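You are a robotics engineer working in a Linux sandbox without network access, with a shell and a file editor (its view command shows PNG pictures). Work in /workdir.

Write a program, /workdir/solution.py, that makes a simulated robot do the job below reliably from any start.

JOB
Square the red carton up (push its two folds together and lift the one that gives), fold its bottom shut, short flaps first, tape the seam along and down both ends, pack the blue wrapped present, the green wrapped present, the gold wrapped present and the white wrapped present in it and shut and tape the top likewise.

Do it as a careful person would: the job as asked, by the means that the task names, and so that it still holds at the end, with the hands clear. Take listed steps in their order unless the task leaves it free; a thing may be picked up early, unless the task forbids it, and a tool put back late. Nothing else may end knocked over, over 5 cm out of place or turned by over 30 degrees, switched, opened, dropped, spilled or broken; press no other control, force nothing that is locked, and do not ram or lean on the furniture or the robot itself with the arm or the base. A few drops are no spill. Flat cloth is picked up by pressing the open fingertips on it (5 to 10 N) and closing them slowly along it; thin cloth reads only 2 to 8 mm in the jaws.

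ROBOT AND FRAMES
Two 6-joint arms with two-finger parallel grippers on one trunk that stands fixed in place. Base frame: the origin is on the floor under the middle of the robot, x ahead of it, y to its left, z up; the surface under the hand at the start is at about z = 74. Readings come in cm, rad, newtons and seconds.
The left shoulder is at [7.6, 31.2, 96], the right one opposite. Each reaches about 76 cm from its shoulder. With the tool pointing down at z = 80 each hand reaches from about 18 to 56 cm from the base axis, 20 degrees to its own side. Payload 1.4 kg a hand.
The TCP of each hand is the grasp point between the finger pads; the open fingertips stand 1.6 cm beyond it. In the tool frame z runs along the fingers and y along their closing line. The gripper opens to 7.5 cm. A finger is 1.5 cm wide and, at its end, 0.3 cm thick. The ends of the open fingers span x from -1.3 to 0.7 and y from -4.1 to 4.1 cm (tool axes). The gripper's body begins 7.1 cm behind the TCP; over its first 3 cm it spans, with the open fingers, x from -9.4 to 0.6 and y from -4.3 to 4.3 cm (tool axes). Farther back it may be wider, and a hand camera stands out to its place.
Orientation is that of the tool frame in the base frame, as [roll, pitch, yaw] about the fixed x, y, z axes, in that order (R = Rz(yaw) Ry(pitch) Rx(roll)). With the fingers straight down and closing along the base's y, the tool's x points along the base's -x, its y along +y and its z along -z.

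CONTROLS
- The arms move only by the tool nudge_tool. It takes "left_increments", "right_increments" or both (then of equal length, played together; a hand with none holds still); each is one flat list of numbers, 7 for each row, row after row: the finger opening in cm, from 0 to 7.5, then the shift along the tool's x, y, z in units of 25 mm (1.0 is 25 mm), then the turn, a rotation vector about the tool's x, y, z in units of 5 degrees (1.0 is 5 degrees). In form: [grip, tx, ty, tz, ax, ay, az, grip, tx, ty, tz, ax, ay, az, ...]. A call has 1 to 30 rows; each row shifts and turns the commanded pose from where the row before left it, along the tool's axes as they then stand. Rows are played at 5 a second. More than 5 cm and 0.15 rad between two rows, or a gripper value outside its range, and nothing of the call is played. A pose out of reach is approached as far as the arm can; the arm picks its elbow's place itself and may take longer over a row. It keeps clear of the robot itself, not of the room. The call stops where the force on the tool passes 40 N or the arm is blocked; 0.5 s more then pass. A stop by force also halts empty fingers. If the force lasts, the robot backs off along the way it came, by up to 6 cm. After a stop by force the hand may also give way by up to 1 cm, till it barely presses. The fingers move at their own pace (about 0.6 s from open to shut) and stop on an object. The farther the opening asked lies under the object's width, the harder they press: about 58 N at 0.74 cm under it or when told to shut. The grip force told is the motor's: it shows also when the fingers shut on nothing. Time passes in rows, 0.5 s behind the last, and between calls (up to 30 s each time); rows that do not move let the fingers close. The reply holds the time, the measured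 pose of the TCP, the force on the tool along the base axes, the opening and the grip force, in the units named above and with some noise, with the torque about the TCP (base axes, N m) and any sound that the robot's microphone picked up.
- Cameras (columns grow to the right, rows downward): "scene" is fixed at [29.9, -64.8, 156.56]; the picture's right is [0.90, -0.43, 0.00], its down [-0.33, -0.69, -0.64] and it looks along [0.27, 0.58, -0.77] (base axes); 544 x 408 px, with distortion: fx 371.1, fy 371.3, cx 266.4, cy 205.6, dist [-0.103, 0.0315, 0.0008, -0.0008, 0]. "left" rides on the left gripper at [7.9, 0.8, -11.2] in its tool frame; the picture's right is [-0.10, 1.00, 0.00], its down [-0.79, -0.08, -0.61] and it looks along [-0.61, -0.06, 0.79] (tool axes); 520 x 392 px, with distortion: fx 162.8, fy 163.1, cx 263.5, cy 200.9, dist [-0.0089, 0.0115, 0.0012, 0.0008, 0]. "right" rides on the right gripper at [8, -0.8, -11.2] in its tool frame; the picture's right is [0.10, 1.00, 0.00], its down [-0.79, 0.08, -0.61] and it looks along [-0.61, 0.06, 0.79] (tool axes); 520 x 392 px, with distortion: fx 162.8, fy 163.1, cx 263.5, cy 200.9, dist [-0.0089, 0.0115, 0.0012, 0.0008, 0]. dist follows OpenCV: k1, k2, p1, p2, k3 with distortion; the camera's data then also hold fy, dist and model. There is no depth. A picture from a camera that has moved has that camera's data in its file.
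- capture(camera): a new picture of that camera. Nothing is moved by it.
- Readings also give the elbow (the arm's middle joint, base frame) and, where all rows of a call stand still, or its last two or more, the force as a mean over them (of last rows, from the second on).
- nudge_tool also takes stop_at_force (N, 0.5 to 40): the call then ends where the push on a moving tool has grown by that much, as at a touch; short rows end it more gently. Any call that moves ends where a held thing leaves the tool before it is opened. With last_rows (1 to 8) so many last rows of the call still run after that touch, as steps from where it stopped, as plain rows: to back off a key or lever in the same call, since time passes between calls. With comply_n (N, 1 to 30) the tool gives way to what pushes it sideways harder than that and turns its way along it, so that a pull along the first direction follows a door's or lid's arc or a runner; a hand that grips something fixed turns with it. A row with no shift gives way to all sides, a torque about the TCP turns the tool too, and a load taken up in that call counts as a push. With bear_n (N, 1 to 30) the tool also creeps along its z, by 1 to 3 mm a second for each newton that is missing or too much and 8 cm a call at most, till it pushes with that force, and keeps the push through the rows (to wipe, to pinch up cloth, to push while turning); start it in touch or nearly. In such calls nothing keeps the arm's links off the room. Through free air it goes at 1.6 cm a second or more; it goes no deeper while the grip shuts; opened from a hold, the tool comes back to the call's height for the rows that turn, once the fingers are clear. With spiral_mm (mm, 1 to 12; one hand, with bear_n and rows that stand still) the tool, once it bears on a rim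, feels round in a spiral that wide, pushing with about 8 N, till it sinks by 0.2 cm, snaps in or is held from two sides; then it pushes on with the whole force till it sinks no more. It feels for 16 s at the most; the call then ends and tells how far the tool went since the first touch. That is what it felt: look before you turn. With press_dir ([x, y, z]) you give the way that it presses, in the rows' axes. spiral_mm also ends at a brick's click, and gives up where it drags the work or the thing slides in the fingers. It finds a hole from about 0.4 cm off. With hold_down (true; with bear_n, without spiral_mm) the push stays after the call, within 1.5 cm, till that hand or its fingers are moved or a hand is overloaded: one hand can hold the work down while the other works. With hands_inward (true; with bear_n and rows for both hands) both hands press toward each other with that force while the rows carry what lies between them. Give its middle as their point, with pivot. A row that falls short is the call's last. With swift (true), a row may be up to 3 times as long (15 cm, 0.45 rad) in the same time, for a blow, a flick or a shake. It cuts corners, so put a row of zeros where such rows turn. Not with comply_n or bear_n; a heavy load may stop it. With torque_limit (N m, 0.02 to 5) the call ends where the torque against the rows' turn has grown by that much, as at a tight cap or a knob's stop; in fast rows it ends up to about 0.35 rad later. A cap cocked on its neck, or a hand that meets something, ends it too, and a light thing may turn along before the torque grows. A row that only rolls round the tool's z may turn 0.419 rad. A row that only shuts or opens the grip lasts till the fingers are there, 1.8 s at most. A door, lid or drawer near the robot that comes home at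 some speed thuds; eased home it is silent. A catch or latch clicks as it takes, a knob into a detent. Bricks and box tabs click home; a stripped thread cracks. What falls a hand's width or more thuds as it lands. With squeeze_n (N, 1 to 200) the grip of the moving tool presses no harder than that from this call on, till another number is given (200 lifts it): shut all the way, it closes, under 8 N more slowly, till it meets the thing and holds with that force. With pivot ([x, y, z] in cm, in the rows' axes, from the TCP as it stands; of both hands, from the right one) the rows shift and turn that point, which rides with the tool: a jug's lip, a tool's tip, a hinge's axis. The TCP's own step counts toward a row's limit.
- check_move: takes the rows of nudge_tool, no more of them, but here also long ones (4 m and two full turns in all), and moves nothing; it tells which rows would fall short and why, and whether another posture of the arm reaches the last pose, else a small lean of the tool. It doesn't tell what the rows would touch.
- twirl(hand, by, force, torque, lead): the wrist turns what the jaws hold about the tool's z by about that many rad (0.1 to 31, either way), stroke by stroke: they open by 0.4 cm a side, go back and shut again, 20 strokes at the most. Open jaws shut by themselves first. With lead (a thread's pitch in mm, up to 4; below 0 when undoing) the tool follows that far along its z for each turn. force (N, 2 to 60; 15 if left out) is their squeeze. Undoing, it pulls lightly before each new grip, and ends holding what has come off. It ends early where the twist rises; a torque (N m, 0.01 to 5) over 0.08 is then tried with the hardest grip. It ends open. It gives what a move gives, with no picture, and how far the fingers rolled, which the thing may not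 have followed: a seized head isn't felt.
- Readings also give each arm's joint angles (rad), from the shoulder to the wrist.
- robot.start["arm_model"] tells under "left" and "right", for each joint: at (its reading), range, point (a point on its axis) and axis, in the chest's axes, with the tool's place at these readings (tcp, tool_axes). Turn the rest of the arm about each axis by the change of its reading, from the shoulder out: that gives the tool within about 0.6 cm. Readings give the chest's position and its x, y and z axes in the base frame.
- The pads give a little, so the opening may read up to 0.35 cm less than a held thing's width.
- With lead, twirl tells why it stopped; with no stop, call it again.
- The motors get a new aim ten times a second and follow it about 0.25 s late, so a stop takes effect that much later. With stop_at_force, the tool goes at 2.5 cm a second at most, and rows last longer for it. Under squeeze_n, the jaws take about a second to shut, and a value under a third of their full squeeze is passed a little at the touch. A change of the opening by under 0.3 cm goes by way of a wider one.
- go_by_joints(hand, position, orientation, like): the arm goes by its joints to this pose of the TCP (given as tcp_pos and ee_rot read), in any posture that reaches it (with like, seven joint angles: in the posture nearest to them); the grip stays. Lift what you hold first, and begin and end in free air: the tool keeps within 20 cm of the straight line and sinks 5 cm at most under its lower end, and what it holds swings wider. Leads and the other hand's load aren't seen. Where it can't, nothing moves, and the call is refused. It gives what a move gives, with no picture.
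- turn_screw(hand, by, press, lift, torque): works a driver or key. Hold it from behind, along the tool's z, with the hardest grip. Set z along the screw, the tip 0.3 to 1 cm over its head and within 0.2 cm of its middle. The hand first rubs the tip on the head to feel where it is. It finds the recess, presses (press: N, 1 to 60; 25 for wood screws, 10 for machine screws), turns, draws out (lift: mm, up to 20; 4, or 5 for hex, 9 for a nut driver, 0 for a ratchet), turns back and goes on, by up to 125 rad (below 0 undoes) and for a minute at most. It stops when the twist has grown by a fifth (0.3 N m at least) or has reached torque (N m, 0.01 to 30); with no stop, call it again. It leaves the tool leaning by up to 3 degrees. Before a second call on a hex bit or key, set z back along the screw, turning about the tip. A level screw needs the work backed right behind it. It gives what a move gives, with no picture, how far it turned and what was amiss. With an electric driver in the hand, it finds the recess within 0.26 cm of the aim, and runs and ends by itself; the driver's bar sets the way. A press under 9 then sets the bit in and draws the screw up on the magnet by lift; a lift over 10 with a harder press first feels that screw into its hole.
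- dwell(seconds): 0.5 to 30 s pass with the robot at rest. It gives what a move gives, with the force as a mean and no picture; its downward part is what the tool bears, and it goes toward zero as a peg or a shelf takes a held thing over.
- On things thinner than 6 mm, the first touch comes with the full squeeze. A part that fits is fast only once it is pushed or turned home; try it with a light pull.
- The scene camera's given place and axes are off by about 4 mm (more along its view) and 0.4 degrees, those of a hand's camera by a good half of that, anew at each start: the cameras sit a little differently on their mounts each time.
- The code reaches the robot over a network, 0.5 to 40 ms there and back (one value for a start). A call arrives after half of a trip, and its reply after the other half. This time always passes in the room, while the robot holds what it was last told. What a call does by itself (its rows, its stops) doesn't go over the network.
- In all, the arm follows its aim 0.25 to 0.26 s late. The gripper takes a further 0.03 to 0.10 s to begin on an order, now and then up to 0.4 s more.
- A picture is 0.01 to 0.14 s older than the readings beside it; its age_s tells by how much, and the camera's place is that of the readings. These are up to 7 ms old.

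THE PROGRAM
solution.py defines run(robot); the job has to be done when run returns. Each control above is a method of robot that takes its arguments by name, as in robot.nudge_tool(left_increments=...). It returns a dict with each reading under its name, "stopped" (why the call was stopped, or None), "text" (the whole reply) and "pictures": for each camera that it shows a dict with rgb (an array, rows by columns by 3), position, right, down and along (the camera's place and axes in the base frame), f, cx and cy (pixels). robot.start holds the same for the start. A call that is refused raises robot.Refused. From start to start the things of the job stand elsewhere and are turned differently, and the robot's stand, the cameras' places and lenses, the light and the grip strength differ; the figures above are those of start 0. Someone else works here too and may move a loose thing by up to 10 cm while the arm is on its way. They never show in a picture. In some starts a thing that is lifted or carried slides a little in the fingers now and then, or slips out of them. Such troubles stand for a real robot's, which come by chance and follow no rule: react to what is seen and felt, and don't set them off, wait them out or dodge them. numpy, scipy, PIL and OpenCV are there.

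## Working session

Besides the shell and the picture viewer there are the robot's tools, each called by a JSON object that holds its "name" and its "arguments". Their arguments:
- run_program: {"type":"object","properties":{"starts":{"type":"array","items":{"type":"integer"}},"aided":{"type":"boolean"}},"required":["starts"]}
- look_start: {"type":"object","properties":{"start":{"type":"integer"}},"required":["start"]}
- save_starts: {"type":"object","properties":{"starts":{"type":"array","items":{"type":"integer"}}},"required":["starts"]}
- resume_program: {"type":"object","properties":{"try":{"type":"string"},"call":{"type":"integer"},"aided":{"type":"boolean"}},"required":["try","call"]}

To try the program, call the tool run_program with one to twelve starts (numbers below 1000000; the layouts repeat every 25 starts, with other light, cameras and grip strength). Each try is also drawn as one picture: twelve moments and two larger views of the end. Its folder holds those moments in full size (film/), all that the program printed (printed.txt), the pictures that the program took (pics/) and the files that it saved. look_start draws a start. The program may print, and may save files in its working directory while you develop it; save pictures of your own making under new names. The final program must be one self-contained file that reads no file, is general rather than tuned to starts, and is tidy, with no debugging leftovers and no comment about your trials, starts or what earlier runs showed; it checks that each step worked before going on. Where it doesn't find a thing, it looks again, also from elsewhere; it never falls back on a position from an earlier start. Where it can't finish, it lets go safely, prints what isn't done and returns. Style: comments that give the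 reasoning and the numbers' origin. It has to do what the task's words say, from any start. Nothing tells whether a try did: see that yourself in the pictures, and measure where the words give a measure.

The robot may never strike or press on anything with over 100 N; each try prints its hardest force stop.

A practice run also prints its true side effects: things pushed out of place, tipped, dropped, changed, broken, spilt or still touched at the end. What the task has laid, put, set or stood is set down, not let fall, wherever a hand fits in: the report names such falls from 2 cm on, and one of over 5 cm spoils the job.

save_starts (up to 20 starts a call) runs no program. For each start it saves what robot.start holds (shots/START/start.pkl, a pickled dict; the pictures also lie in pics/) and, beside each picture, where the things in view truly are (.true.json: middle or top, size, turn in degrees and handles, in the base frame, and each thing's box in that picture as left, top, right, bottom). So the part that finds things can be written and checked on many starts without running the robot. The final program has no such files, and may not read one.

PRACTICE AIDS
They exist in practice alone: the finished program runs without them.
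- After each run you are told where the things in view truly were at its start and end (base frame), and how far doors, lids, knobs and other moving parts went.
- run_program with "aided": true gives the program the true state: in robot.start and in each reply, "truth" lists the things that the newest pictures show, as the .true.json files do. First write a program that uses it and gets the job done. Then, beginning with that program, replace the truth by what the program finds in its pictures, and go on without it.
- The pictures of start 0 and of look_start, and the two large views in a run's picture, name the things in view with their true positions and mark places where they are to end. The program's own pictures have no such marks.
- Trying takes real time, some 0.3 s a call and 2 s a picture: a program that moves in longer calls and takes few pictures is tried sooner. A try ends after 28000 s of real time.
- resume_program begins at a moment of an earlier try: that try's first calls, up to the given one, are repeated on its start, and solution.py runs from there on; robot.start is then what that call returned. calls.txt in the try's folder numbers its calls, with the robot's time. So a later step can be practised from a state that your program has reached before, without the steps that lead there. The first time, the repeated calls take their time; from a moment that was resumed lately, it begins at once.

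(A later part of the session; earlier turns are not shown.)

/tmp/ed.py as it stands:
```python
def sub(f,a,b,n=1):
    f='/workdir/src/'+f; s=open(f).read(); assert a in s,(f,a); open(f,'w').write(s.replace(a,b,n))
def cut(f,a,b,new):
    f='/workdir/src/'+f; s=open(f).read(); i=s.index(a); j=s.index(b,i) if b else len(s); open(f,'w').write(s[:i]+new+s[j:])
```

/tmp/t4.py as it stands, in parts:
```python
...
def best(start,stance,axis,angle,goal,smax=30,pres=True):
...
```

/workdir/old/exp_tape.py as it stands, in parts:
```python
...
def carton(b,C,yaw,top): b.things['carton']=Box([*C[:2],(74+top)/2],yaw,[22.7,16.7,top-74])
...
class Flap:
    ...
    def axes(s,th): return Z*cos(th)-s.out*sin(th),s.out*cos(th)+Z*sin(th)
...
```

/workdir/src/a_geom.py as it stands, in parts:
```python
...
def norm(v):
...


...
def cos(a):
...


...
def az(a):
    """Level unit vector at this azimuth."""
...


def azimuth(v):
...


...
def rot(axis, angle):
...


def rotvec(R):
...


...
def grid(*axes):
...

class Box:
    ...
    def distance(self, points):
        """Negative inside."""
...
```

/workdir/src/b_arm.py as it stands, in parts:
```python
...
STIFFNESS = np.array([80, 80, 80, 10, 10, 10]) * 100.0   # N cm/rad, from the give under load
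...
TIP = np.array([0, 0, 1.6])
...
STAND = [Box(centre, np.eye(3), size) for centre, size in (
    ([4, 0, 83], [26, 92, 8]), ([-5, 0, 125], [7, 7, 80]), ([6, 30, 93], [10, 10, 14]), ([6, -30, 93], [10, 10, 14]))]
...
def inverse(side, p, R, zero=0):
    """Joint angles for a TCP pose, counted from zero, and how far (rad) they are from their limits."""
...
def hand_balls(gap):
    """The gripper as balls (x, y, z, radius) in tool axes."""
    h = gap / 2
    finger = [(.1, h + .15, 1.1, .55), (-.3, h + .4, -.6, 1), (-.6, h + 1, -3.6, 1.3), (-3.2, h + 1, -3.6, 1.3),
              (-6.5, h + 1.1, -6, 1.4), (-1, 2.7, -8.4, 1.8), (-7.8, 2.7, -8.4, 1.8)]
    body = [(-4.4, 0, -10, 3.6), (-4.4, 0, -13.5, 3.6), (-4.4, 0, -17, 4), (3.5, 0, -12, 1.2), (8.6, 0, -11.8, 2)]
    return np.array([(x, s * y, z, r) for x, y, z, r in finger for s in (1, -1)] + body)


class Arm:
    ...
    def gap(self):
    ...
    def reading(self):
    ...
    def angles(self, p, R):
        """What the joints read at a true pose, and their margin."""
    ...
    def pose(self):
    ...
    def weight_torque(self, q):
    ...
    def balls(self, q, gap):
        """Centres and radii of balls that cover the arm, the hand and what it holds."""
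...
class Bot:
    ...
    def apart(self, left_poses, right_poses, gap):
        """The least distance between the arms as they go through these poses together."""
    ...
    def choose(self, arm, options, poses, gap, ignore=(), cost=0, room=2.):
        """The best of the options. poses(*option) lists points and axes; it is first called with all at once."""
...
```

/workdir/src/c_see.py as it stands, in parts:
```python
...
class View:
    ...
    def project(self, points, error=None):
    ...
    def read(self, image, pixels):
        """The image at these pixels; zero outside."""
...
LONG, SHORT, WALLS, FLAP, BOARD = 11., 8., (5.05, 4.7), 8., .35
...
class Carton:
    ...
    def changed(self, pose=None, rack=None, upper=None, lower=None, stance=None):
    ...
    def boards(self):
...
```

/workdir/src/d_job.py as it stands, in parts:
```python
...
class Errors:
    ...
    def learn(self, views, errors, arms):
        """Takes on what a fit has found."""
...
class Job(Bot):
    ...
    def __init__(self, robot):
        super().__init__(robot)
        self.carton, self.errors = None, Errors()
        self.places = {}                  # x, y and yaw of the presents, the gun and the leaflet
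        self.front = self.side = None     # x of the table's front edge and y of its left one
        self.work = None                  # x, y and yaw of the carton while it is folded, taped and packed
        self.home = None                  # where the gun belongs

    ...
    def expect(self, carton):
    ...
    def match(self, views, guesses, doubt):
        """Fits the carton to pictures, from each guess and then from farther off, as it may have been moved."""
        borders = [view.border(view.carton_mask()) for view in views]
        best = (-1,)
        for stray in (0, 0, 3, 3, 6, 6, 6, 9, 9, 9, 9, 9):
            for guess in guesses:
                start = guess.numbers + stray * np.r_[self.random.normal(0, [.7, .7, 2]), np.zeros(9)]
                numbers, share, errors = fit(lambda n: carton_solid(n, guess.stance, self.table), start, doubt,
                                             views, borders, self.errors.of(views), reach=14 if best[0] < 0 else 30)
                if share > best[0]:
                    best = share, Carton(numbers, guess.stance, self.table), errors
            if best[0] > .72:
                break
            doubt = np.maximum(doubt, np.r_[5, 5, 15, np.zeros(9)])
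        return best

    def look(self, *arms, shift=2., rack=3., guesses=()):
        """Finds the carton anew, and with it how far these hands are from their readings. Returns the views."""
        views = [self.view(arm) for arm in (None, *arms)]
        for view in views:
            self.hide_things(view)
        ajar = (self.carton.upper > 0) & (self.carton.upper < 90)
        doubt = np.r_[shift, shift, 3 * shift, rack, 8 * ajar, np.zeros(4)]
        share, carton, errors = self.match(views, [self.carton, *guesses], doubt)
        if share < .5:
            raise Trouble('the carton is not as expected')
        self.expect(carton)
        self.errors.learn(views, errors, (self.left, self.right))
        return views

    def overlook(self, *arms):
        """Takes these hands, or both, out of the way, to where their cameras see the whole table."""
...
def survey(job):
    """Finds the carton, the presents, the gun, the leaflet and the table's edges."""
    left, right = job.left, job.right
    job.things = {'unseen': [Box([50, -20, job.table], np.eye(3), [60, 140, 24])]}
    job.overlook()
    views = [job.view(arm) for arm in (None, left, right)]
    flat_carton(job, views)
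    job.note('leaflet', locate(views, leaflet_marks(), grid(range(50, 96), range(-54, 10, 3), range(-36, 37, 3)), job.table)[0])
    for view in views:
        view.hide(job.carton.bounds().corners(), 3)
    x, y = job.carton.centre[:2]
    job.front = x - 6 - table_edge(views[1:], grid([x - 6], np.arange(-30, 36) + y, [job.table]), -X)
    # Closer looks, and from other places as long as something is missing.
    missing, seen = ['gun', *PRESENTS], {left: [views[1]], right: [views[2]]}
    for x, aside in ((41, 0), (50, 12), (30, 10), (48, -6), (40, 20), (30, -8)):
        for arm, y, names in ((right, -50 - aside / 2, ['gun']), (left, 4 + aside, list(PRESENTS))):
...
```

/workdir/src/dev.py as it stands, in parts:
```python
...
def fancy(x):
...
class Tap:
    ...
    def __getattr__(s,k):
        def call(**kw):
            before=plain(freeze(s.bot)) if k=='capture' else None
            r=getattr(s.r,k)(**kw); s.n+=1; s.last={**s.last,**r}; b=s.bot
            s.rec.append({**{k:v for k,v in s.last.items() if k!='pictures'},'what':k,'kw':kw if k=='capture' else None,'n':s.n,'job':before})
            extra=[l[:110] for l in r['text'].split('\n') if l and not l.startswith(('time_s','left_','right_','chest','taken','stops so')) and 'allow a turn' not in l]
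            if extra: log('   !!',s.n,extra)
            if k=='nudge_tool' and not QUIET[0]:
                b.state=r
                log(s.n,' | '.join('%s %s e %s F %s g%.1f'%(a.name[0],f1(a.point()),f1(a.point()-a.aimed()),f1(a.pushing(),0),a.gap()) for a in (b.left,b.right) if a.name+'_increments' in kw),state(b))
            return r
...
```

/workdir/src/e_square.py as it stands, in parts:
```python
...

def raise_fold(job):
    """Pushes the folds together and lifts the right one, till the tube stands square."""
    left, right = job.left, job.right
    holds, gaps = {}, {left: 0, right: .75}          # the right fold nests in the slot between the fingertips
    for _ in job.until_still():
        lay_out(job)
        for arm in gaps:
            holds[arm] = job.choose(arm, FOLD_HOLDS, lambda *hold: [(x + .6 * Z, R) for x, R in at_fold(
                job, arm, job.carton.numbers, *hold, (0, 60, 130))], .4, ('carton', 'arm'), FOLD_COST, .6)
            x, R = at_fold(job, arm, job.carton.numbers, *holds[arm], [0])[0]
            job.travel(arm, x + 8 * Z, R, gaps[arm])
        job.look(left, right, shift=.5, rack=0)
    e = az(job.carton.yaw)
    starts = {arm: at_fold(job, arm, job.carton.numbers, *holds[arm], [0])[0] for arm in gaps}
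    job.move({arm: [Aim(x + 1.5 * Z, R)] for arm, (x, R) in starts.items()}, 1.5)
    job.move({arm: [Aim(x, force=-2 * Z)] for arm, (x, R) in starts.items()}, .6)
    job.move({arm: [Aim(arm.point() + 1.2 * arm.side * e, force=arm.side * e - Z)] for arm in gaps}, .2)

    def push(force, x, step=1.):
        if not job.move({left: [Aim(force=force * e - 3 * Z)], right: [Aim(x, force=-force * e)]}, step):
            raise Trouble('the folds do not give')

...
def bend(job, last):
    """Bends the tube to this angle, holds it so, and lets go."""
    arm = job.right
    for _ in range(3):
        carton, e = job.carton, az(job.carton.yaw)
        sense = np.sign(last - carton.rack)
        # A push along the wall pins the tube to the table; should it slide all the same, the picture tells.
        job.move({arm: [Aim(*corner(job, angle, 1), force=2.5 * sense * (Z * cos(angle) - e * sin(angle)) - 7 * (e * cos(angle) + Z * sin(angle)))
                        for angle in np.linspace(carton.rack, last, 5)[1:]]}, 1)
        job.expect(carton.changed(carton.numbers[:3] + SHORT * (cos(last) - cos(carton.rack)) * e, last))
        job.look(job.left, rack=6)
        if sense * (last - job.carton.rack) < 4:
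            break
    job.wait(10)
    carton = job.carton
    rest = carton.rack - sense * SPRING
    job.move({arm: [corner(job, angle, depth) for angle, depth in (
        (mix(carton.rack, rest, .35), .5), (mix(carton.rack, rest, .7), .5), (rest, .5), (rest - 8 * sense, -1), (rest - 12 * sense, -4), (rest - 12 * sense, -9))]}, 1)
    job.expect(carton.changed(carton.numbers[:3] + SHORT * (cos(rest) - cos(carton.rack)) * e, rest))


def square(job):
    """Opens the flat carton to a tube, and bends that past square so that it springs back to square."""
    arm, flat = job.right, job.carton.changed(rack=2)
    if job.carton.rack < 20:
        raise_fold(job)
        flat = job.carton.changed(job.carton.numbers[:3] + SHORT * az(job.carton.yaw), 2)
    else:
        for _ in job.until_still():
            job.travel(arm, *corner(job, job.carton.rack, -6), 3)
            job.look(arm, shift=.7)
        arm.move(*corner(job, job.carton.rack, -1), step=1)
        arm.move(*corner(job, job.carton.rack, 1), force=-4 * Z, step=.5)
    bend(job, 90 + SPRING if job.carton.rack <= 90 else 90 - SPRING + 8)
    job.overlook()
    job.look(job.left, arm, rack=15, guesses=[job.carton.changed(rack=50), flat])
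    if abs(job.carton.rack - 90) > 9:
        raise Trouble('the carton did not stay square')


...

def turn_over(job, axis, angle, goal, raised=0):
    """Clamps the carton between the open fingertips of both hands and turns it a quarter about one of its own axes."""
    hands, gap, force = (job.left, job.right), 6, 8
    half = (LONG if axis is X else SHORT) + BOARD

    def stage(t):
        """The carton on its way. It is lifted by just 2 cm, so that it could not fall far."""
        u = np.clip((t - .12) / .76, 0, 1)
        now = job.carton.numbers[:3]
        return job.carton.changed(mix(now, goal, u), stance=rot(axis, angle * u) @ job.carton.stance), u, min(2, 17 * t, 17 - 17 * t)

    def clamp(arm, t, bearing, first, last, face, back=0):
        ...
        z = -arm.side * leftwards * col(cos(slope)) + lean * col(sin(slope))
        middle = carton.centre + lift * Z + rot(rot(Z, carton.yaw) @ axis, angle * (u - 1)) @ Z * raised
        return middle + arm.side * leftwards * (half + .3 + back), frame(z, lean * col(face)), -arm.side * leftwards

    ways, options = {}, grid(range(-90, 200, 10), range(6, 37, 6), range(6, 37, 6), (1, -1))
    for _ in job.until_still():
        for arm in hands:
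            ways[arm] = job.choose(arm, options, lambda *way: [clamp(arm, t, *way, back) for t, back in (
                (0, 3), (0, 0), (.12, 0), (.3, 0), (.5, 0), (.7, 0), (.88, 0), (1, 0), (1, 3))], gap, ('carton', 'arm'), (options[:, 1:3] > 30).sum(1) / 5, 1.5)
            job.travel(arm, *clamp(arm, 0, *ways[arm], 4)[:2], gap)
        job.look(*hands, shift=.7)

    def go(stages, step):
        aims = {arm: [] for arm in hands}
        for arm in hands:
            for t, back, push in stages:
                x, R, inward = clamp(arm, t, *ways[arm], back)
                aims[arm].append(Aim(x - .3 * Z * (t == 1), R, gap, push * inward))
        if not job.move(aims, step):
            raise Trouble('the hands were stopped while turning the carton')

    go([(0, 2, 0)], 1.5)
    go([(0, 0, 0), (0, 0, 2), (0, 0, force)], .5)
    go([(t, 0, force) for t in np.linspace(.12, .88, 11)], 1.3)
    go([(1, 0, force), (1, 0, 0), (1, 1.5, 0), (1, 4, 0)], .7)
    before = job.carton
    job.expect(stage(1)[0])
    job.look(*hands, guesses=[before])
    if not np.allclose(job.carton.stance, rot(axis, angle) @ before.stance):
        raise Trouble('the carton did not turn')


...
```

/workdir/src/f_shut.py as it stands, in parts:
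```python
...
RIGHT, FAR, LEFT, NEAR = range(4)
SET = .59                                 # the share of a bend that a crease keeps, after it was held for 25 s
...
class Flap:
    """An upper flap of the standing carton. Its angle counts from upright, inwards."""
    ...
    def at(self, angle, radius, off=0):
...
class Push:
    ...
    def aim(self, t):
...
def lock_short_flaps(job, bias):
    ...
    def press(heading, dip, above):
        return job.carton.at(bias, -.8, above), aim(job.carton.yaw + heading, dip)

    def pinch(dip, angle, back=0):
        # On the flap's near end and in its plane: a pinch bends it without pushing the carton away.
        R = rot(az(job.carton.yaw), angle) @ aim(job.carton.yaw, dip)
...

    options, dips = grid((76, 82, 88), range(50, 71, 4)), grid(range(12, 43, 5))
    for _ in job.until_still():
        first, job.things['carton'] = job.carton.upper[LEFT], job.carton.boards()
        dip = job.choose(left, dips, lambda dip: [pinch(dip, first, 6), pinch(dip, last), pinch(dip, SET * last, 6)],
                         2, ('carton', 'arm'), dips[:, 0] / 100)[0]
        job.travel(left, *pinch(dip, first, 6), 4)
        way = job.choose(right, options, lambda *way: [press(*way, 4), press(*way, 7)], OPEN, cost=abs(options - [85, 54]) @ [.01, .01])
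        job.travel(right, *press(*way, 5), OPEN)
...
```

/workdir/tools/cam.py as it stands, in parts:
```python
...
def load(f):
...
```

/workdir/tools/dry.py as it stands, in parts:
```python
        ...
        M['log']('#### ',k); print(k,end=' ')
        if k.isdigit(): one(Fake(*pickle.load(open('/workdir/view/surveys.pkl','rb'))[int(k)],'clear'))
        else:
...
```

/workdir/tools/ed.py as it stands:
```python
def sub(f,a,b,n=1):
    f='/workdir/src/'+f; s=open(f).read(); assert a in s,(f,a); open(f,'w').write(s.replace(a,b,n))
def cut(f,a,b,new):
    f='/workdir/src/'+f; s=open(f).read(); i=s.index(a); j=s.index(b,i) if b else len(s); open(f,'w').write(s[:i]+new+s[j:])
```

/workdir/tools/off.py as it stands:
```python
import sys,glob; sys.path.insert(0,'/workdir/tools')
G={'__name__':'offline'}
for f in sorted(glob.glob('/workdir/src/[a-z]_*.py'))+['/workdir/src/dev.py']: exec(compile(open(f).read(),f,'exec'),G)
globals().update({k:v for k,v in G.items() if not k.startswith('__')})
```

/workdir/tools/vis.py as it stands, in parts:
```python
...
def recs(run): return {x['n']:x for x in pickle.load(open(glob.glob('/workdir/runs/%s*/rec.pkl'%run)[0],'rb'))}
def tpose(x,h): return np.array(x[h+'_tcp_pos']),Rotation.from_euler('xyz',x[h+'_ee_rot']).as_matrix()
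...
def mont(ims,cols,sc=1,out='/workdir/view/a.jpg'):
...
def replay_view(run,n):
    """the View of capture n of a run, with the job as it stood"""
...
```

```bash
cd /workdir; grep -E "lock|pressed|pinch" runs/055_start101/log.txt | cut -c1-150; grep -E "aim -1[2-9]" runs/056_start101/log.txt | cut -c1-100 | tail -14; python3 - <<'E'
import sys; sys.path.insert(0,'/workdir/tools')
from vis import *
for run,ns in (('055',range(196,206)),('059',range(533,540))):
  R=recs(run)
  for n in ns:
    x=R[n]; p,Q=tpose(x,'right')
    print(run,n,(p+Q@TIP).round(1),'dip %.1f head %.1f'%(np.degrees(np.arcsin(-Q[2,2])),azimuth(Q[:,2])),x['right_wrist_force'])
E
python3 -c "
import cv2,numpy as np
d='/workdir/runs/059_start101/pics/'
cv2.imwrite('/workdir/view/a.jpg',np.hstack([cv2.resize(cv2.imread(d+'745_left.png'),None,fx=1.3,fy=1.3),cv2.resize(cv2.imread(d+'744_scene.png')[:392,:520],None,fx=1.3,fy=1.3)]))"
```

```text
   pick lock_short_flaps left 1.00 [12.]
   pick lock_short_flaps right 0.96 [88. 54.]
201 pressed -0.3,0.0,-0.3 T 39.8,-11.9,87.1/147 r88 lb99 rb101
204 pinch 20 -0.1,-0.1,-0.0 -1.6,1.0,0.0 T 39.8,-12.1,87.2/147 r88 fb18 lb100 rb101
205 pinch 30 -0.1,-0.2,0.1 -1.5,0.7,-0.0 T 39.8,-12.1,87.2/147 r88 fb29 lb100 rb102
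206 pinch 66 -0.1,-0.4,0.0 -0.7,0.2,-0.4 T 39.8,-12.1,87.1/147 r88 fb66 lb100 rb102
296 aim -12.3 0.8 g42 at -13.1,0.1,-0.4 F -1.1,-3.0,0.8 T h0.6 c0.7 C -0.2,-0.2,0.0
297 aim -12.6 -1.7 g42 at -12.4,-0.2,-1.9 F 0.7,-1.8,1.2 T h0.5 c0.5 C -0.2,-0.2,0.0
299 aim -12.4 -1.9 g42 at -12.3,-0.3,-2.2 F 3.8,-0.0,-0.4 T h0.5 c0.5 C -0.2,-0.3,0.0
300 aim -12.4 -1.9 g42 at -12.2,-0.2,-2.3 F 4.1,-1.6,0.8 T h0.7 c0.7 C -0.2,-0.3,0.0
301 aim -12.4 -2.8 g42 at -12.2,-0.2,-3.1 F 5.1,-0.1,-0.1 T h0.7 c0.7 C -0.2,-0.3,0.0
302 aim -12.4 -3.7 g42 at -12.2,-0.0,-4.0 F 4.9,-0.4,0.2 T h0.8 c0.8 C -0.2,-0.3,0.0
303 aim -12.4 -4.6 g42 at -12.2,0.1,-4.9 F 4.3,-1.2,0.7 T h0.9 c1.0 C -0.2,-0.3,0.0
304 aim -12.4 -5.4 g42 at -12.3,0.1,-5.6 F 4.5,-1.1,0.5 T h0.9 c0.9 C -0.2,-0.3,0.0
305 aim -12.4 -5.4 g46 at -12.4,0.4,-5.6 F 0.9,-3.2,2.1 T h0.9 c0.9 C -0.2,-0.3,0.0
306 aim -12.4 -5.4 g50 at -12.4,0.3,-5.5 F 0.4,-4.3,3.0 T h0.6 c0.7 C -0.2,-0.3,0.0
307 aim -12.4 -5.4 g54 at -12.6,0.3,-5.3 F 1.2,-3.6,2.5 T h0.5 c0.6 C -0.2,-0.3,0.0
308 aim -15.4 -5.0 g54 at -15.6,-0.0,-5.3 F -1.8,-4.3,3.4 T h0.3 c0.4 C -0.2,-0.3,0.0
309 aim -16.4 5.0 g54 at -16.8,0.1,4.9 F -0.9,-2.7,1.4 T h0.2 c0.4 C -0.2,-0.3,0.0
055 196 [ 40.  -12.5  97.5] dip 53.6 head 53.8 [-4.6, -2.8, -2.8]
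055 197 [ 40.  -12.5  97.5] dip 53.6 head 53.8 [-4.6, -2.8, -2.8]
055 198 [ 39.3 -12.   96.4] dip 53.9 head 55.0 [-1.2, 0.0, 1.5]
055 199 [ 39.3 -11.7  95.7] dip 53.6 head 55.1 [4.1, 0.1, 3.5]
055 200 [ 39.2 -11.8  95.1] dip 53.5 head 54.7 [0.6, -0.1, 2.0]
055 201 [ 39.  -11.9  91.3] dip 54.5 head 55.4 [-2.9, -0.7, 1.4]
055 202 [ 39.  -11.9  91.3] dip 54.5 head 55.3 [-0.1, -0.3, 1.9]
055 203 [ 39.  -11.9  91.3] dip 54.6 head 55.3 [-1.0, -0.8, 2.2]
055 204 [ 39.  -12.   91.3] dip 54.6 head 55.2 [-1.3, -0.7, 1.5]
055 205 [ 38.9 -12.   91.3] dip 54.7 head 55.3 [-1.0, -0.8, 1.8]
059 533 [ 40.3 -12.5  87.4] dip 53.3 head 54.2 [0.3, -1.0, 1.0]
059 534 [ 40.2 -12.7  83.9] dip 53.8 head 54.0 [-4.6, -0.7, 2.6]
059 535 [ 40.1 -12.6  83.9] dip 53.8 head 54.3 [-0.7, 0.8, 2.5]
059 536 [ 40.1 -12.6  83.9] dip 53.8 head 54.3 [-0.5, -0.1, 2.2]
059 537 [ 40.1 -12.7  83.9] dip 53.8 head 54.2 [-1.0, -0.7, 1.7]
059 538 [ 40.1 -12.7  83.9] dip 54.0 head 54.2 [-0.8, 0.0, 2.9]
059 539 [ 39.9 -13.9  84.3] dip 54.7 head 53.8 [-4.4, -11.5, 10.5]
```

View /workdir/view/a.jpg

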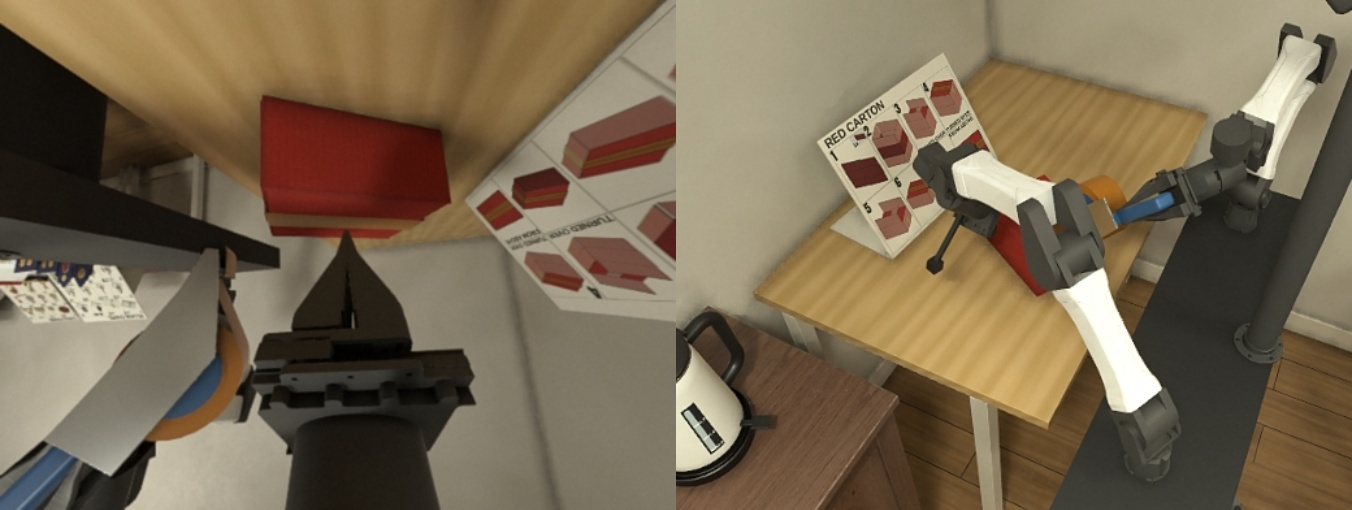

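```bash
cd /workdir; cat tools/off.py; python3 - <<'E'
import sys; sys.path.insert(0,'/workdir/tools')
from vis import *
R=recs('059')
for n in (672,674,677,678,679,682,686,688,689,690,691):
    x=R[n]; p,Q=tpose(x,'right'); q=inverse(-1,p,Q)[0]
    c,r=None,None
    print(n,p.round(1),q.round(2),x['right_wrist_force'],x['right_wrist_torque'],[l[:150] for l in x['text'].split('\n') if l and not l.startswith(('time_s','left_','right_','chest','taken','stops so','heard'))])
j,v=replay_view('059',529)
arm=j.left; job=j
def pinch(dip, angle, back=0):
    R = rot(az(job.carton.yaw), angle) @ aim(job.carton.yaw, dip)
    return Flap(job.carton, LEFT).at(angle, 5.9) + (2.4 - LONG) * az(job.carton.yaw) - back * R[..., 2], R
pr=(job.carton.at(0, -.8, -.7), aim(job.carton.yaw + 88, 54))
def why(s,arm,q,gap):
    c,r=arm.balls(q,gap); out=[('table',c[:,2]-s.table-r)]+[(k,b.distance(c)-r) for k,bs in {**s.things,'stand':STAND}.items() for b in bs if k!='carton']
    k,d=min(out,key=lambda x:x[1].min()); return '%s/%d %.1f'%(k,d.argmin(),d.min())
for dip in range(12,43,5):
    o=[]
    for a,b in ((0,6),(66,0),(39,6)):
        x,Q=pinch(dip,a,b); q,m=arm.angles(x-Q@TIP,Q); o.append('m%.2f e%.2f %s'%(m,q[2],why(j,arm,q,2)))
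    print(dip,o,'apart %.1f'%job.apart([pinch(dip,66)],[pr],4))
E
```

```text
import sys,glob; sys.path.insert(0,'/workdir/tools')
G={'__name__':'offline'}
for f in sorted(glob.glob('/workdir/src/[a-z]_*.py'))+['/workdir/src/dev.py']: exec(compile(open(f).read(),f,'exec'),G)
globals().update({k:v for k,v in G.items() if not k.startswith('__')})
672 [ 27.3  -3.1 101. ] [ 1.11 -0.52  2.76 -0.5   1.85 -0.69] [1.6, -2.1, 3.0] [-0.3, -0.29, 0.04] ["right joints allow a turn about the tool's z of: [2.793, -1.396]"]
674 [ 25.9  -2.4 100.6] [ 1.21 -0.49  2.78 -0.54  1.95 -0.72] [2.9, 2.2, -1.3] [0.02, -0.04, 0.08] ["right joints allow a turn about the tool's z of: [2.793, -1.222]"]
677 [24.1 -1.3 99.9] [ 1.29 -0.46  2.77 -0.54  2.01 -0.68] [0.6, -0.1, -6.9] [0.22, 0.17, 0.04] ["right joints allow a turn about the tool's z of: [2.793, -1.222]"]
678 [23.8 -1.2 99.2] [ 1.31 -0.44  2.77 -0.53  2.03 -0.67] [2.1, 1.5, -3.3] [0.19, 0.19, 0.02] ["right joints allow a turn about the tool's z of: [2.793, -1.222]"]
679 [24.2 -0.6 97.6] [ 1.32 -0.32  2.82 -0.73  2.05 -0.69] [-3.0, -0.1, 0.9] [0.17, 0.47, -0.06] ["right joints allow a turn about the tool's z of: [2.793, -1.222]"]
682 [24.2 -0.9 97.4] [ 1.31 -0.32  2.83 -0.75  2.05 -0.7 ] [-0.4, 4.1, -8.6] [0.65, 0.76, 0.28] ["right joints allow a turn about the tool's z of: [2.793, -1.222]"]
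686 [24.  -1.  93.8] [ 1.32 -0.12  2.92 -1.04  2.05 -0.7 ] [-5.6, 2.7, -2.0] [0.46, 0.84, 0.05] ["right joints allow a turn about the tool's z of: [2.269, -1.222]"]
688 [25.8 -2.3 95.7] [ 1.16 -0.32  2.9  -0.81  1.86 -0.59] [-2.7, 2.5, -7.5] [0.48, 0.52, 0.03] ["right joints allow a turn about the tool's z of: [2.618, -1.222]"]
689 [23.3 -0.9 96.1] [ 1.31 -0.32  2.87 -0.77  2.01 -0.55] [0.4, -3.4, -2.9] [0.08, 0.21, 0.06] ["right joints allow a turn about the tool's z of: [2.618, -1.396]"]
690 [ 22.4  -0.3 106.2] [ 1.36 -0.57  2.54 -0.19  2.06 -0.54] [1.2, -0.2, -5.9] [0.23, 0.24, 0.03] ["right joints allow a turn about the tool's z of: [2.618, -1.396]"]
691 [ 22.4  -0.3 106.2] [ 1.36 -0.57  2.54 -0.19  2.06 -0.54] [0.7, -0.4, -5.4] [0.15, 0.24, 0.07] ["left joints allow a turn about the tool's z of: [1.047, -3.142]"]
12 ['m0.26 e2.79 stand/18 2.0', 'm0.18 e2.33 stand/16 -1.2', 'm0.42 e2.62 stand/18 1.6'] apart 6.0
17 ['m0.35 e2.70 stand/18 1.8', 'm0.33 e2.27 stand/16 -0.6', 'm0.51 e2.54 stand/18 0.7'] apart 6.0
22 ['m0.44 e2.61 stand/18 2.4', 'm0.51 e2.20 stand/16 0.0', 'm0.62 e2.43 stand/18 0.3'] apart 5.9
27 ['m0.55 e2.50 stand/18 3.7', 'm0.45 e2.12 stand/16 0.6', 'm0.61 e2.31 stand/18 1.0'] apart 5.9
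32 ['m0.66 e2.39 stand/18 5.4', 'm0.38 e2.02 stand/16 1.1', 'm0.60 e2.17 stand/18 2.3'] apart 5.7
37 ['m0.78 e2.27 stand/18 7.1', 'm0.33 e1.90 stand/16 1.7', 'm0.60 e2.02 stand/18 3.7'] apart 4.8
42 ['m0.91 e2.14 stand/22 7.3', 'm0.30 e1.74 stand/18 2.2', 'm0.61 e1.86 stand/18 5.1'] apart 4.0
```

```bash
cd /workdir; python3 - <<'E'
import sys; sys.path.insert(0,'/workdir/tools')
from vis import *
for run,n,m in (('059',539,529),('059',558,548),('055',206,196)):
    R=recs(run); x=R[n]; j,v=replay_view(run,m+1); j.state=x
    B={}
    for a in (j.left,j.right):
        p,Q=a.pose(); B[a.name]=a.balls(inverse(a.side,p,Q)[0],a.gap())
    (a,ra),(b,rb)=B['left'],B['right']
    D=norm(a[:,None]-b[None])-ra[:,None]-rb
    k=np.dstack(np.unravel_index(np.argsort(D.ravel())[:4],D.shape))[0]
    print(run,n,[(tuple(i),round(D[tuple(i)],1)) for i in k])
    T={t['name'][11:]:t for t in x['truth'] if 'carton' in t['name']}
    F=rot(Z,j.carton.yaw); p,Q=j.right.pose(); tip=p+Q@TIP
    for k,t in T.items():
        if 'flap' in k and t['centre'][2]>80 or 'wall' in k: print('  ',k,((t['centre']-tip)@F).round(1),t.get('now'))
    pl,Ql=j.left.pose(); print('  left tip',((pl+Ql@TIP-tip)@F).round(1),'z',(Ql[:,2]@F).round(2),'x',(Ql[:,0]@F).round(2), x['right_wrist_torque'],R[n-1]['right_wrist_torque'],x['left_wrist_force'],x['left_wrist_torque'])
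E
```

```text
059 539 [((np.int64(3), np.int64(6)), np.float64(2.6)), ((np.int64(6), np.int64(8)), np.float64(2.8)), ((np.int64(7), np.int64(6)), np.float64(2.9)), ((np.int64(1), np.int64(6)), np.float64(3.0))]
   back top flap [0.9 4.9 4.6] 48.6
   right top flap [-6.4  0.3  0.1] 100.1
   front top flap [ 0.7 -8.4  4.2] 1.3
   left top flap [8.  0.3 0.3] 97.7
   right wall [-10.4   0.8  -3.8] 90.4
   back wall [ 0.9  8.9 -2.7] 89.6
   left wall [12.   0.8 -3.8] 90.4
  left tip [-7.8  3.6  5.7] z [ 0.76  0.58 -0.29] x [-0.64  0.61 -0.46] [1.19, 0.01, 0.46] [0.01, -0.01, -0.03] [-6.3, 16.6, 18.9] [-2.35, 3.54, -0.83]
059 558 [((np.int64(3), np.int64(6)), np.float64(2.9)), ((np.int64(6), np.int64(8)), np.float64(3.1)), ((np.int64(1), np.int64(6)), np.float64(3.2)), ((np.int64(7), np.int64(6)), np.float64(3.2))]
   back top flap [0.4 5.  4.7] 48.8
   right top flap [-6.9  0.4  0.2] 101.2
   left top flap [7.5 0.4 0.3] 99.1
   front top flap [ 0.2 -8.4  4.3] 0.3
   right wall [-10.8   1.   -3.7] 90.4
   back wall [ 0.5  9.1 -2.6] 89.6
   left wall [11.5  0.9 -3.7] 90.4
  left tip [-8.2  3.7  5.8] z [ 0.76  0.58 -0.29] x [-0.64  0.62 -0.46] [1.16, -0.1, 0.49] [0.03, -0.09, -0.01] [-8.5, 21.2, 18.4] [-2.46, 3.44, -1.28]
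055 206 [((np.int64(0), np.int64(6)), np.float64(3.9)), ((np.int64(1), np.int64(6)), np.float64(3.9)), ((np.int64(2), np.int64(6)), np.float64(4.2)), ((np.int64(3), np.int64(6)), np.float64(4.3))]
   right bottom flap [-6.8  0.3  0.1] 101.8
   front bottom flap [0.7 5.  3. ] 66.0
   back bottom flap [ 0.2 -7.5  5.4] 1.4
   left bottom flap [7.5 0.8 0.2] 99.7
   right wall [-10.8   0.4  -3.8] 87.5
   back wall [ 0.2 -7.7 -3.8] 92.5
   left wall [11.6  0.6 -3.8] 87.5
  left tip [-8.2  3.2  3.7] z [ 0.98  0.19 -0.08] x [-0.21  0.89 -0.41] [0.01, -0.04, 0.0] [0.07, 0.03, 0.01] [-0.8, 1.8, 4.0] [-0.01, 0.38, -0.09]
```

```bash
cd /workdir; python3 - <<'E'
import sys; sys.path.insert(0,'/workdir/tools')
from vis import *
for run,n in (('059',693),('059',633),('059',640)):
    j,v=replay_view(run,n); a=j.right; 
    qc,qr,qa=inverse(-1,*a.command)[0],inverse(-1,*a.reading())[0],a.angles(a.p,a.R)[0]
    print(n,'cmd-read',np.degrees(qc-qr).round(1),'aim-read',np.degrees(qa-qr).round(1),'wt',np.degrees(a.weight_torque(qr)/STIFFNESS).round(1),qr.round(2))
    c,r=a.balls(qr,2); print([round(float((b.distance(c)-r).min()),1) for b in STAND])
S=pickle.load(open('view/surveys.pkl','rb'))
for k,(d,st) in S.items():
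    J=fancy(d)['job']; print(k,'front %.0f side %.0f'%(J['front'],J['side']),'work',J['work'][:2].round(1),'leaflet',J['places']['leaflet'].round(0),'dist %.1f'%J['things']['leaflet'][0].distance(np.r_[J['work'][:2],80]))
E
```

```text
693 cmd-read [ 0.9 -2.2 -1.1 -2.9  1.6 -1. ] aim-read [ 0.9 -1.3  0.3  1.7  0.9  0.5] wt [ 0.  -0.9 -1.4 -4.7  0.7 -1.5] [ 1.36 -0.57  2.54 -0.19  2.06 -0.54]
[11.4, 9.3, 25.4, 5.0]
633 cmd-read [-0.2 -1.6  0.3 -6.2 -1.6 -0.6] aim-read [-0.2 -0.1  1.6 -2.1 -0.3 -0. ] wt [ 0.  -1.5 -1.3 -4.1 -1.3 -0.5] [-0.07  0.26  1.43  0.33  0.61 -0.6 ]
[19.8, 25.7, 52.1, 6.9]
640 cmd-read [-0.2 -1.6  0.3 -6.2 -1.7 -0.6] aim-read [-0.2 -0.1  1.6 -2.1 -0.5 -0. ] wt [ 0.  -1.5 -1.3 -4.1 -1.3 -0.5] [-0.07  0.26  1.43  0.33  0.61 -0.6 ]
[19.8, 25.7, 52.1, 6.9]
100 front 30 side 29 work [ 41.5 -13. ] leaflet [ 79. -17.   0.] dist 37.8
101 front 25 side 24 work [ 41.5 -13. ] leaflet [ 70. -17.  -6.] dist 29.8
102 front 25 side 19 work [ 41.5 -13.2] leaflet [ 64. -16. -13.] dist 23.4
103 front 29 side 14 work [ 41.5 -16. ] leaflet [ 69. -35.   9.] dist 25.2
104 front 30 side 29 work [ 41.5 -13. ] leaflet [ 72. -16.  16.] dist 29.1
105 front 29 side 15 work [ 41.5 -16. ] leaflet [ 77. -35.  -1.] dist 36.6
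106 front 30 side 25 work [ 41.5 -13. ] leaflet [ 79. -22.  -0.] dist 37.9
107 front 20 side 24 work [ 41.5 -13. ] leaflet [ 59. -19.  -2.] dist 18.3
108 front 25 side 24 work [ 41.5 -13. ] leaflet [ 71. -15.  -9.] dist 29.9
109 front 25 side 34 work [ 41.5 -13. ] leaflet [ 73. -12.  -2.] dist 31.6
110 front 34 side 30 work [ 44. -13.] leaflet [ 83. -17.   0.] dist 39.8
111 front 29 side 24 work [ 41.5 -13. ] leaflet [ 75. -13.   7.] dist 33.7
```

```bash
cd /workdir; python3 - <<'E'
import sys; sys.path.insert(0,'/workdir/tools')
from vis import *
ims=[]
for run,n,name in (('059',513,'right'),('059',514,'left'),('059',512,'right'),('059',606,'right')):
    j,v=replay_view(run,n); a=getattr(j,name); p,Q=a.pose(); h=a.gap()/2
    im=cv2.resize(np.clip(v.rgb[:,:,::-1]*1.7,0,255).astype(np.uint8),None,fx=2,fy=2,interpolation=cv2.INTER_CUBIC)
    for s in (1,-1):
        P=np.array([(.7,s*h,1.6),(-1.3,s*h,1.6),(-9.4,s*h,-4.5),(-9.4,s*h,-7.1),(.6,s*h,-7.1)])
        cv2.polylines(im,[(v.project(p+P@Q.T)*2+.5).astype(np.int32)],True,(0,255,0),1)
    c=v.project(p+Q@np.array([-3,0,-4]))*2; c=np.clip(c,230,[1040-230,784-230]).astype(int)
    ims.append(im[c[1]-230:c[1]+230,c[0]-230:c[0]+230])
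mont(ims,4,.8)
E
```

```text
(no output)
```

View /workdir/view/a.jpg

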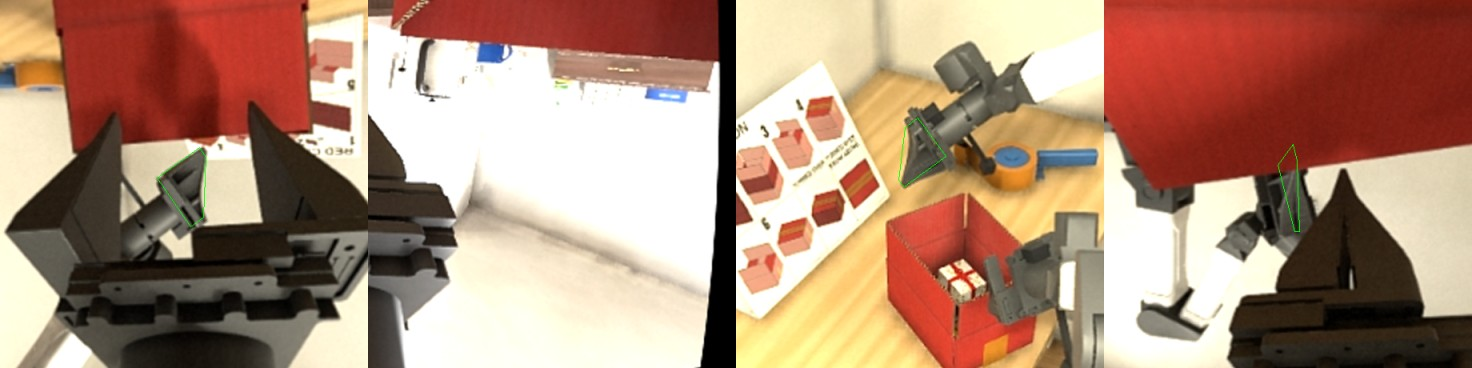

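```bash
cd /workdir; python3 - <<'E'
import sys; sys.path.insert(0,'tools')
from ed import *
sub('b_arm.py',"(-3.2, h + 1, -3.6, 1.3),\n              (-6.5, h + 1.1, -6, 1.4),","(-4.2, h + 1, -2.9, 1.3),\n              (-8, h + 1.1, -5.5, 1.4),")
sub('f_shut.py',"(2.4 - LONG)","(2.1 - LONG)")
sub('f_shut.py','''        first, job.things['carton'] = job.carton.upper[LEFT], job.carton.boards()
        dip = job.choose(left, dips, lambda dip: [pinch(dip, first, 6), pinch(dip, last), pinch(dip, SET * last, 6)],
                         2, ('carton', 'arm'), dips[:, 0] / 100)[0]
''','''        # Too steep a hand would come down on the right flap's edge.
        first, job.things['carton'] = job.carton.upper[LEFT], [job.carton.boards()[4 + RIGHT]]
        dip = job.choose(left, dips, lambda dip: [pinch(dip, first, 6), pinch(dip, last - 12), pinch(dip, last), pinch(dip, SET * last, 6)],
                         1, ('arm',), dips[:, 0] / 200)[0]
        job.things['carton'] = job.carton.boards()
''')
sub('f_shut.py',"grid(range(12, 43, 5))","grid(range(12, 37, 3))")
# turn_over takes the stance that it is to reach
sub('e_square.py','''def turn_over(job, axis, angle, goal, raised=0):
    """Clamps the carton between the open fingertips of both hands and turns it a quarter about one of its own axes."""
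    hands, gap, force = (job.left, job.right), 6, 8
''','''def turn_over(job, axis, stance, goal, raised=0):
    """Clamps the carton between the open fingertips of both hands and turns it about one of its own axes to this stance."""
    hands, gap, force = (job.left, job.right), 6, 8
    angle = rotvec(stance @ job.carton.stance.T) @ axis
''')
sub('e_square.py','''    go([(0, 2, 0)], 1.5)
''','''    job.guesses = [job.carton, stage(1)[0]]
    go([(0, 2, 0)], 1.5)
''')
sub('e_square.py','''    before = job.carton
    job.expect(stage(1)[0])
    job.look(*hands, guesses=[before])
    if not np.allclose(job.carton.stance, rot(axis, angle) @ before.stance):
''','''    job.expect(stage(1)[0])
    job.look(*hands)
    if not np.allclose(job.carton.stance, stance):
''')
sub('e_square.py',"(1, 0), (1, 3))], gap","(1, 0), (1, 4))], gap")
sub('e_square.py',"    job.look(job.left, arm, rack=15, guesses=[job.carton.changed(rack=50), flat])\n","    job.look(job.left, arm, rack=15)\n")
sub('e_square.py','''    arm, flat = job.right, job.carton.changed(rack=2)
    if job.carton.rack < 20:
        raise_fold(job)
        flat = job.carton.changed(job.carton.numbers[:3] + SHORT * az(job.carton.yaw), 2)
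    else:
''','''    arm = job.right
    if job.carton.rack < 20:
        raise_fold(job)
    elif abs(job.carton.rack - 90) < 6:
        return
    else:
''')
sub('e_square.py','''    job.overlook()
    job.look(job.left, arm, rack=15)
''','''    job.overlook()
    job.guesses = racked(job.carton)
    job.look(job.left, arm, rack=15)
''')
sub('e_square.py','''def raise_fold(job):''','''def racked(carton):
    """The lying tube as it may be after a mishap: from flat to bent past square, with its lower wall in place."""
    return [carton.changed(carton.numbers[:3] + SHORT * (cos(rack) - cos(carton.rack)) * az(carton.yaw), rack) for rack in (2, 30, 60, 90, 115)]


def raise_fold(job):''')
sub('e_square.py','''    e = az(job.carton.yaw)
    starts =''','''    e, job.guesses = az(job.carton.yaw), racked(job.carton)
    starts =''')
sub('e_square.py','''        job.expect(carton.changed(carton.numbers[:3] + SHORT * (cos(last) - cos(carton.rack)) * e, last))
''','''        job.expect(carton.changed(carton.numbers[:3] + SHORT * (cos(last) - cos(carton.rack)) * e, last))
        job.guesses = racked(job.carton)
''')
sub('d_job.py',"def look(self, *arms, shift=2., rack=3., guesses=()):","def look(self, *arms, shift=2., rack=3.):")
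sub('d_job.py',"self.match(views, [self.carton, *guesses], doubt)","self.match(views, [self.carton, *self.guesses], doubt)")
sub('d_job.py',"""        self.expect(carton)
        self.errors.learn(views, errors, (self.left, self.right))
        return views""","""        self.expect(carton)
        self.guesses = []
        self.errors.learn(views, errors, (self.left, self.right))
        return views""")
sub('d_job.py',"""        self.places = {} ""","""        self.guesses = []                 # how else the carton may stand, since it was last seen
        self.places = {} """)
sub('d_job.py',"""        for stray in (0, 0, 3, 3, 6, 6, 6, 9, 9, 9, 9, 9):
            for guess in guesses:
""","""        for stray in (0, 0, 3, 3, 6, 6, 6, 9, 9, 9, 9, 9):
            for guess in guesses if best[0] < .6 else [best[1]]:
                if best[0] > .8:
                    break
""")
E
grep -n "def match" -A22 src/d_job.py | head -30; cat > /tmp/t.py <<'E'
import sys; sys.path.insert(0,'/workdir/tools')
from vis import *
ims=[]
for run,n in (('059',693),('059',694),('059',512),('059',513),('059',514)):
    j,v=replay_view(run,n)
    im=np.dstack([np.clip(v.red*160,0,255),np.clip(-v.blue*160,0,255),v.light]).astype(np.uint8)
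    c=j.carton
    if n>600: P=[c.at(a,0,.2) for a in range(-10,11,2)]+[c.at(-11.35,0,-d) for d in (1,2,3,4,5,6,7)]; Q=[c.at(a,5,.2) for a in range(-10,11,4)]
    else: P=[c.at(-11.35,0,-10+d) for d in (1,2,3,4,5,6,7)]; Q=[c.at(-11.35,5,-7)]
    for L in (P,Q):
        px=v.project(np.array(L)); print(n,v.arm and v.arm.name,' '.join('%.2f/%.2f%s'%(r,b,'' if o else 'x') for r,b,o in zip(v.read(v.red,px),v.read(v.blue,px),v.read(v.open,px))))
E
python3 /tmp/t.py
```

```text
112:    def match(self, views, guesses, doubt):
113-        """Fits the carton to pictures, from each guess and then from farther off, as it may have been moved."""
114-        borders = [view.border(view.carton_mask()) for view in views]
115-        best = (-1,)
116-        for stray in (0, 0, 3, 3, 6, 6, 6, 9, 9, 9, 9, 9):
117-            for guess in guesses if best[0] < .6 else [best[1]]:
118-                if best[0] > .8:
119-                    break
120-                start = guess.numbers + stray * np.r_[self.random.normal(0, [.7, .7, 2]), np.zeros(9)]
121-                numbers, share, errors = fit(lambda n: carton_solid(n, guess.stance, self.table), start, doubt,
122-                                             views, borders, self.errors.of(views), reach=14 if best[0] < 0 else 30)
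123-                if share > best[0]:
124-                    best = share, Carton(numbers, guess.stance, self.table), errors
125-            if best[0] > .72:
126-                break
127-            doubt = np.maximum(doubt, np.r_[5, 5, 15, np.zeros(9)])
128-        return best
129-
130-    def look(self, *arms, shift=2., rack=3.):
131-        """Finds the carton anew, and with it how far these hands are from their readings. Returns the views."""
132-        views = [self.view(arm) for arm in (None, *arms)]
133-        for view in views:
134-            self.hide_things(view)
693 None 0.03/-0.14x 0.02/-0.15x 0.32/-0.54x 0.06/-0.17x 0.03/-0.15x 0.02/-0.14x 0.03/-0.14x 0.04/-0.15x 0.01/-0.09x 0.01/-0.11x 0.01/-0.12x 0.03/-0.13x 0.03/-0.14x 0.03/-0.14x 0.02/-0.14x 0.03/-0.14x 0.03/-0.15x 0.02/-0.13x
693 None 0.02/-0.14x 0.05/-0.18x 0.05/-0.18x 0.06/-0.14x 0.04/-0.15x 0.03/-0.14x
694 left 0.33/-0.44 0.32/-0.42 0.32/-0.40 0.33/-0.43 0.34/-0.42 0.34/-0.47 0.35/-0.52 0.37/-0.55 0.37/-0.57 0.37/-0.58 0.37/-0.57 0.49/-0.34 0.81/-0.26 1.03/-0.29 1.06/-0.24 1.16/-0.29 1.17/-0.33 1.15/-0.30
694 left 1.14/-0.28 1.17/-0.28 1.18/-0.32 1.19/-0.30 1.17/-0.30 0.79/-0.45
512 None 0.48/-1.19 0.48/-1.15 0.48/-1.18 0.50/-1.11 0.82/-0.78 1.12/-0.42 1.13/-0.34x
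512 None 1.13/-0.33
513 left 0.50/-1.17 0.49/-1.17 0.49/-1.19 0.48/-1.22 0.50/-1.23 1.20/-0.30 1.19/-0.29
513 left 1.20/-0.30
514 right 0.00/0.00x 0.00/0.00x 0.00/0.00x 0.00/0.00x 0.00/0.00x 0.00/0.00x 0.00/0.00x
514 right 0.00/0.00x
```

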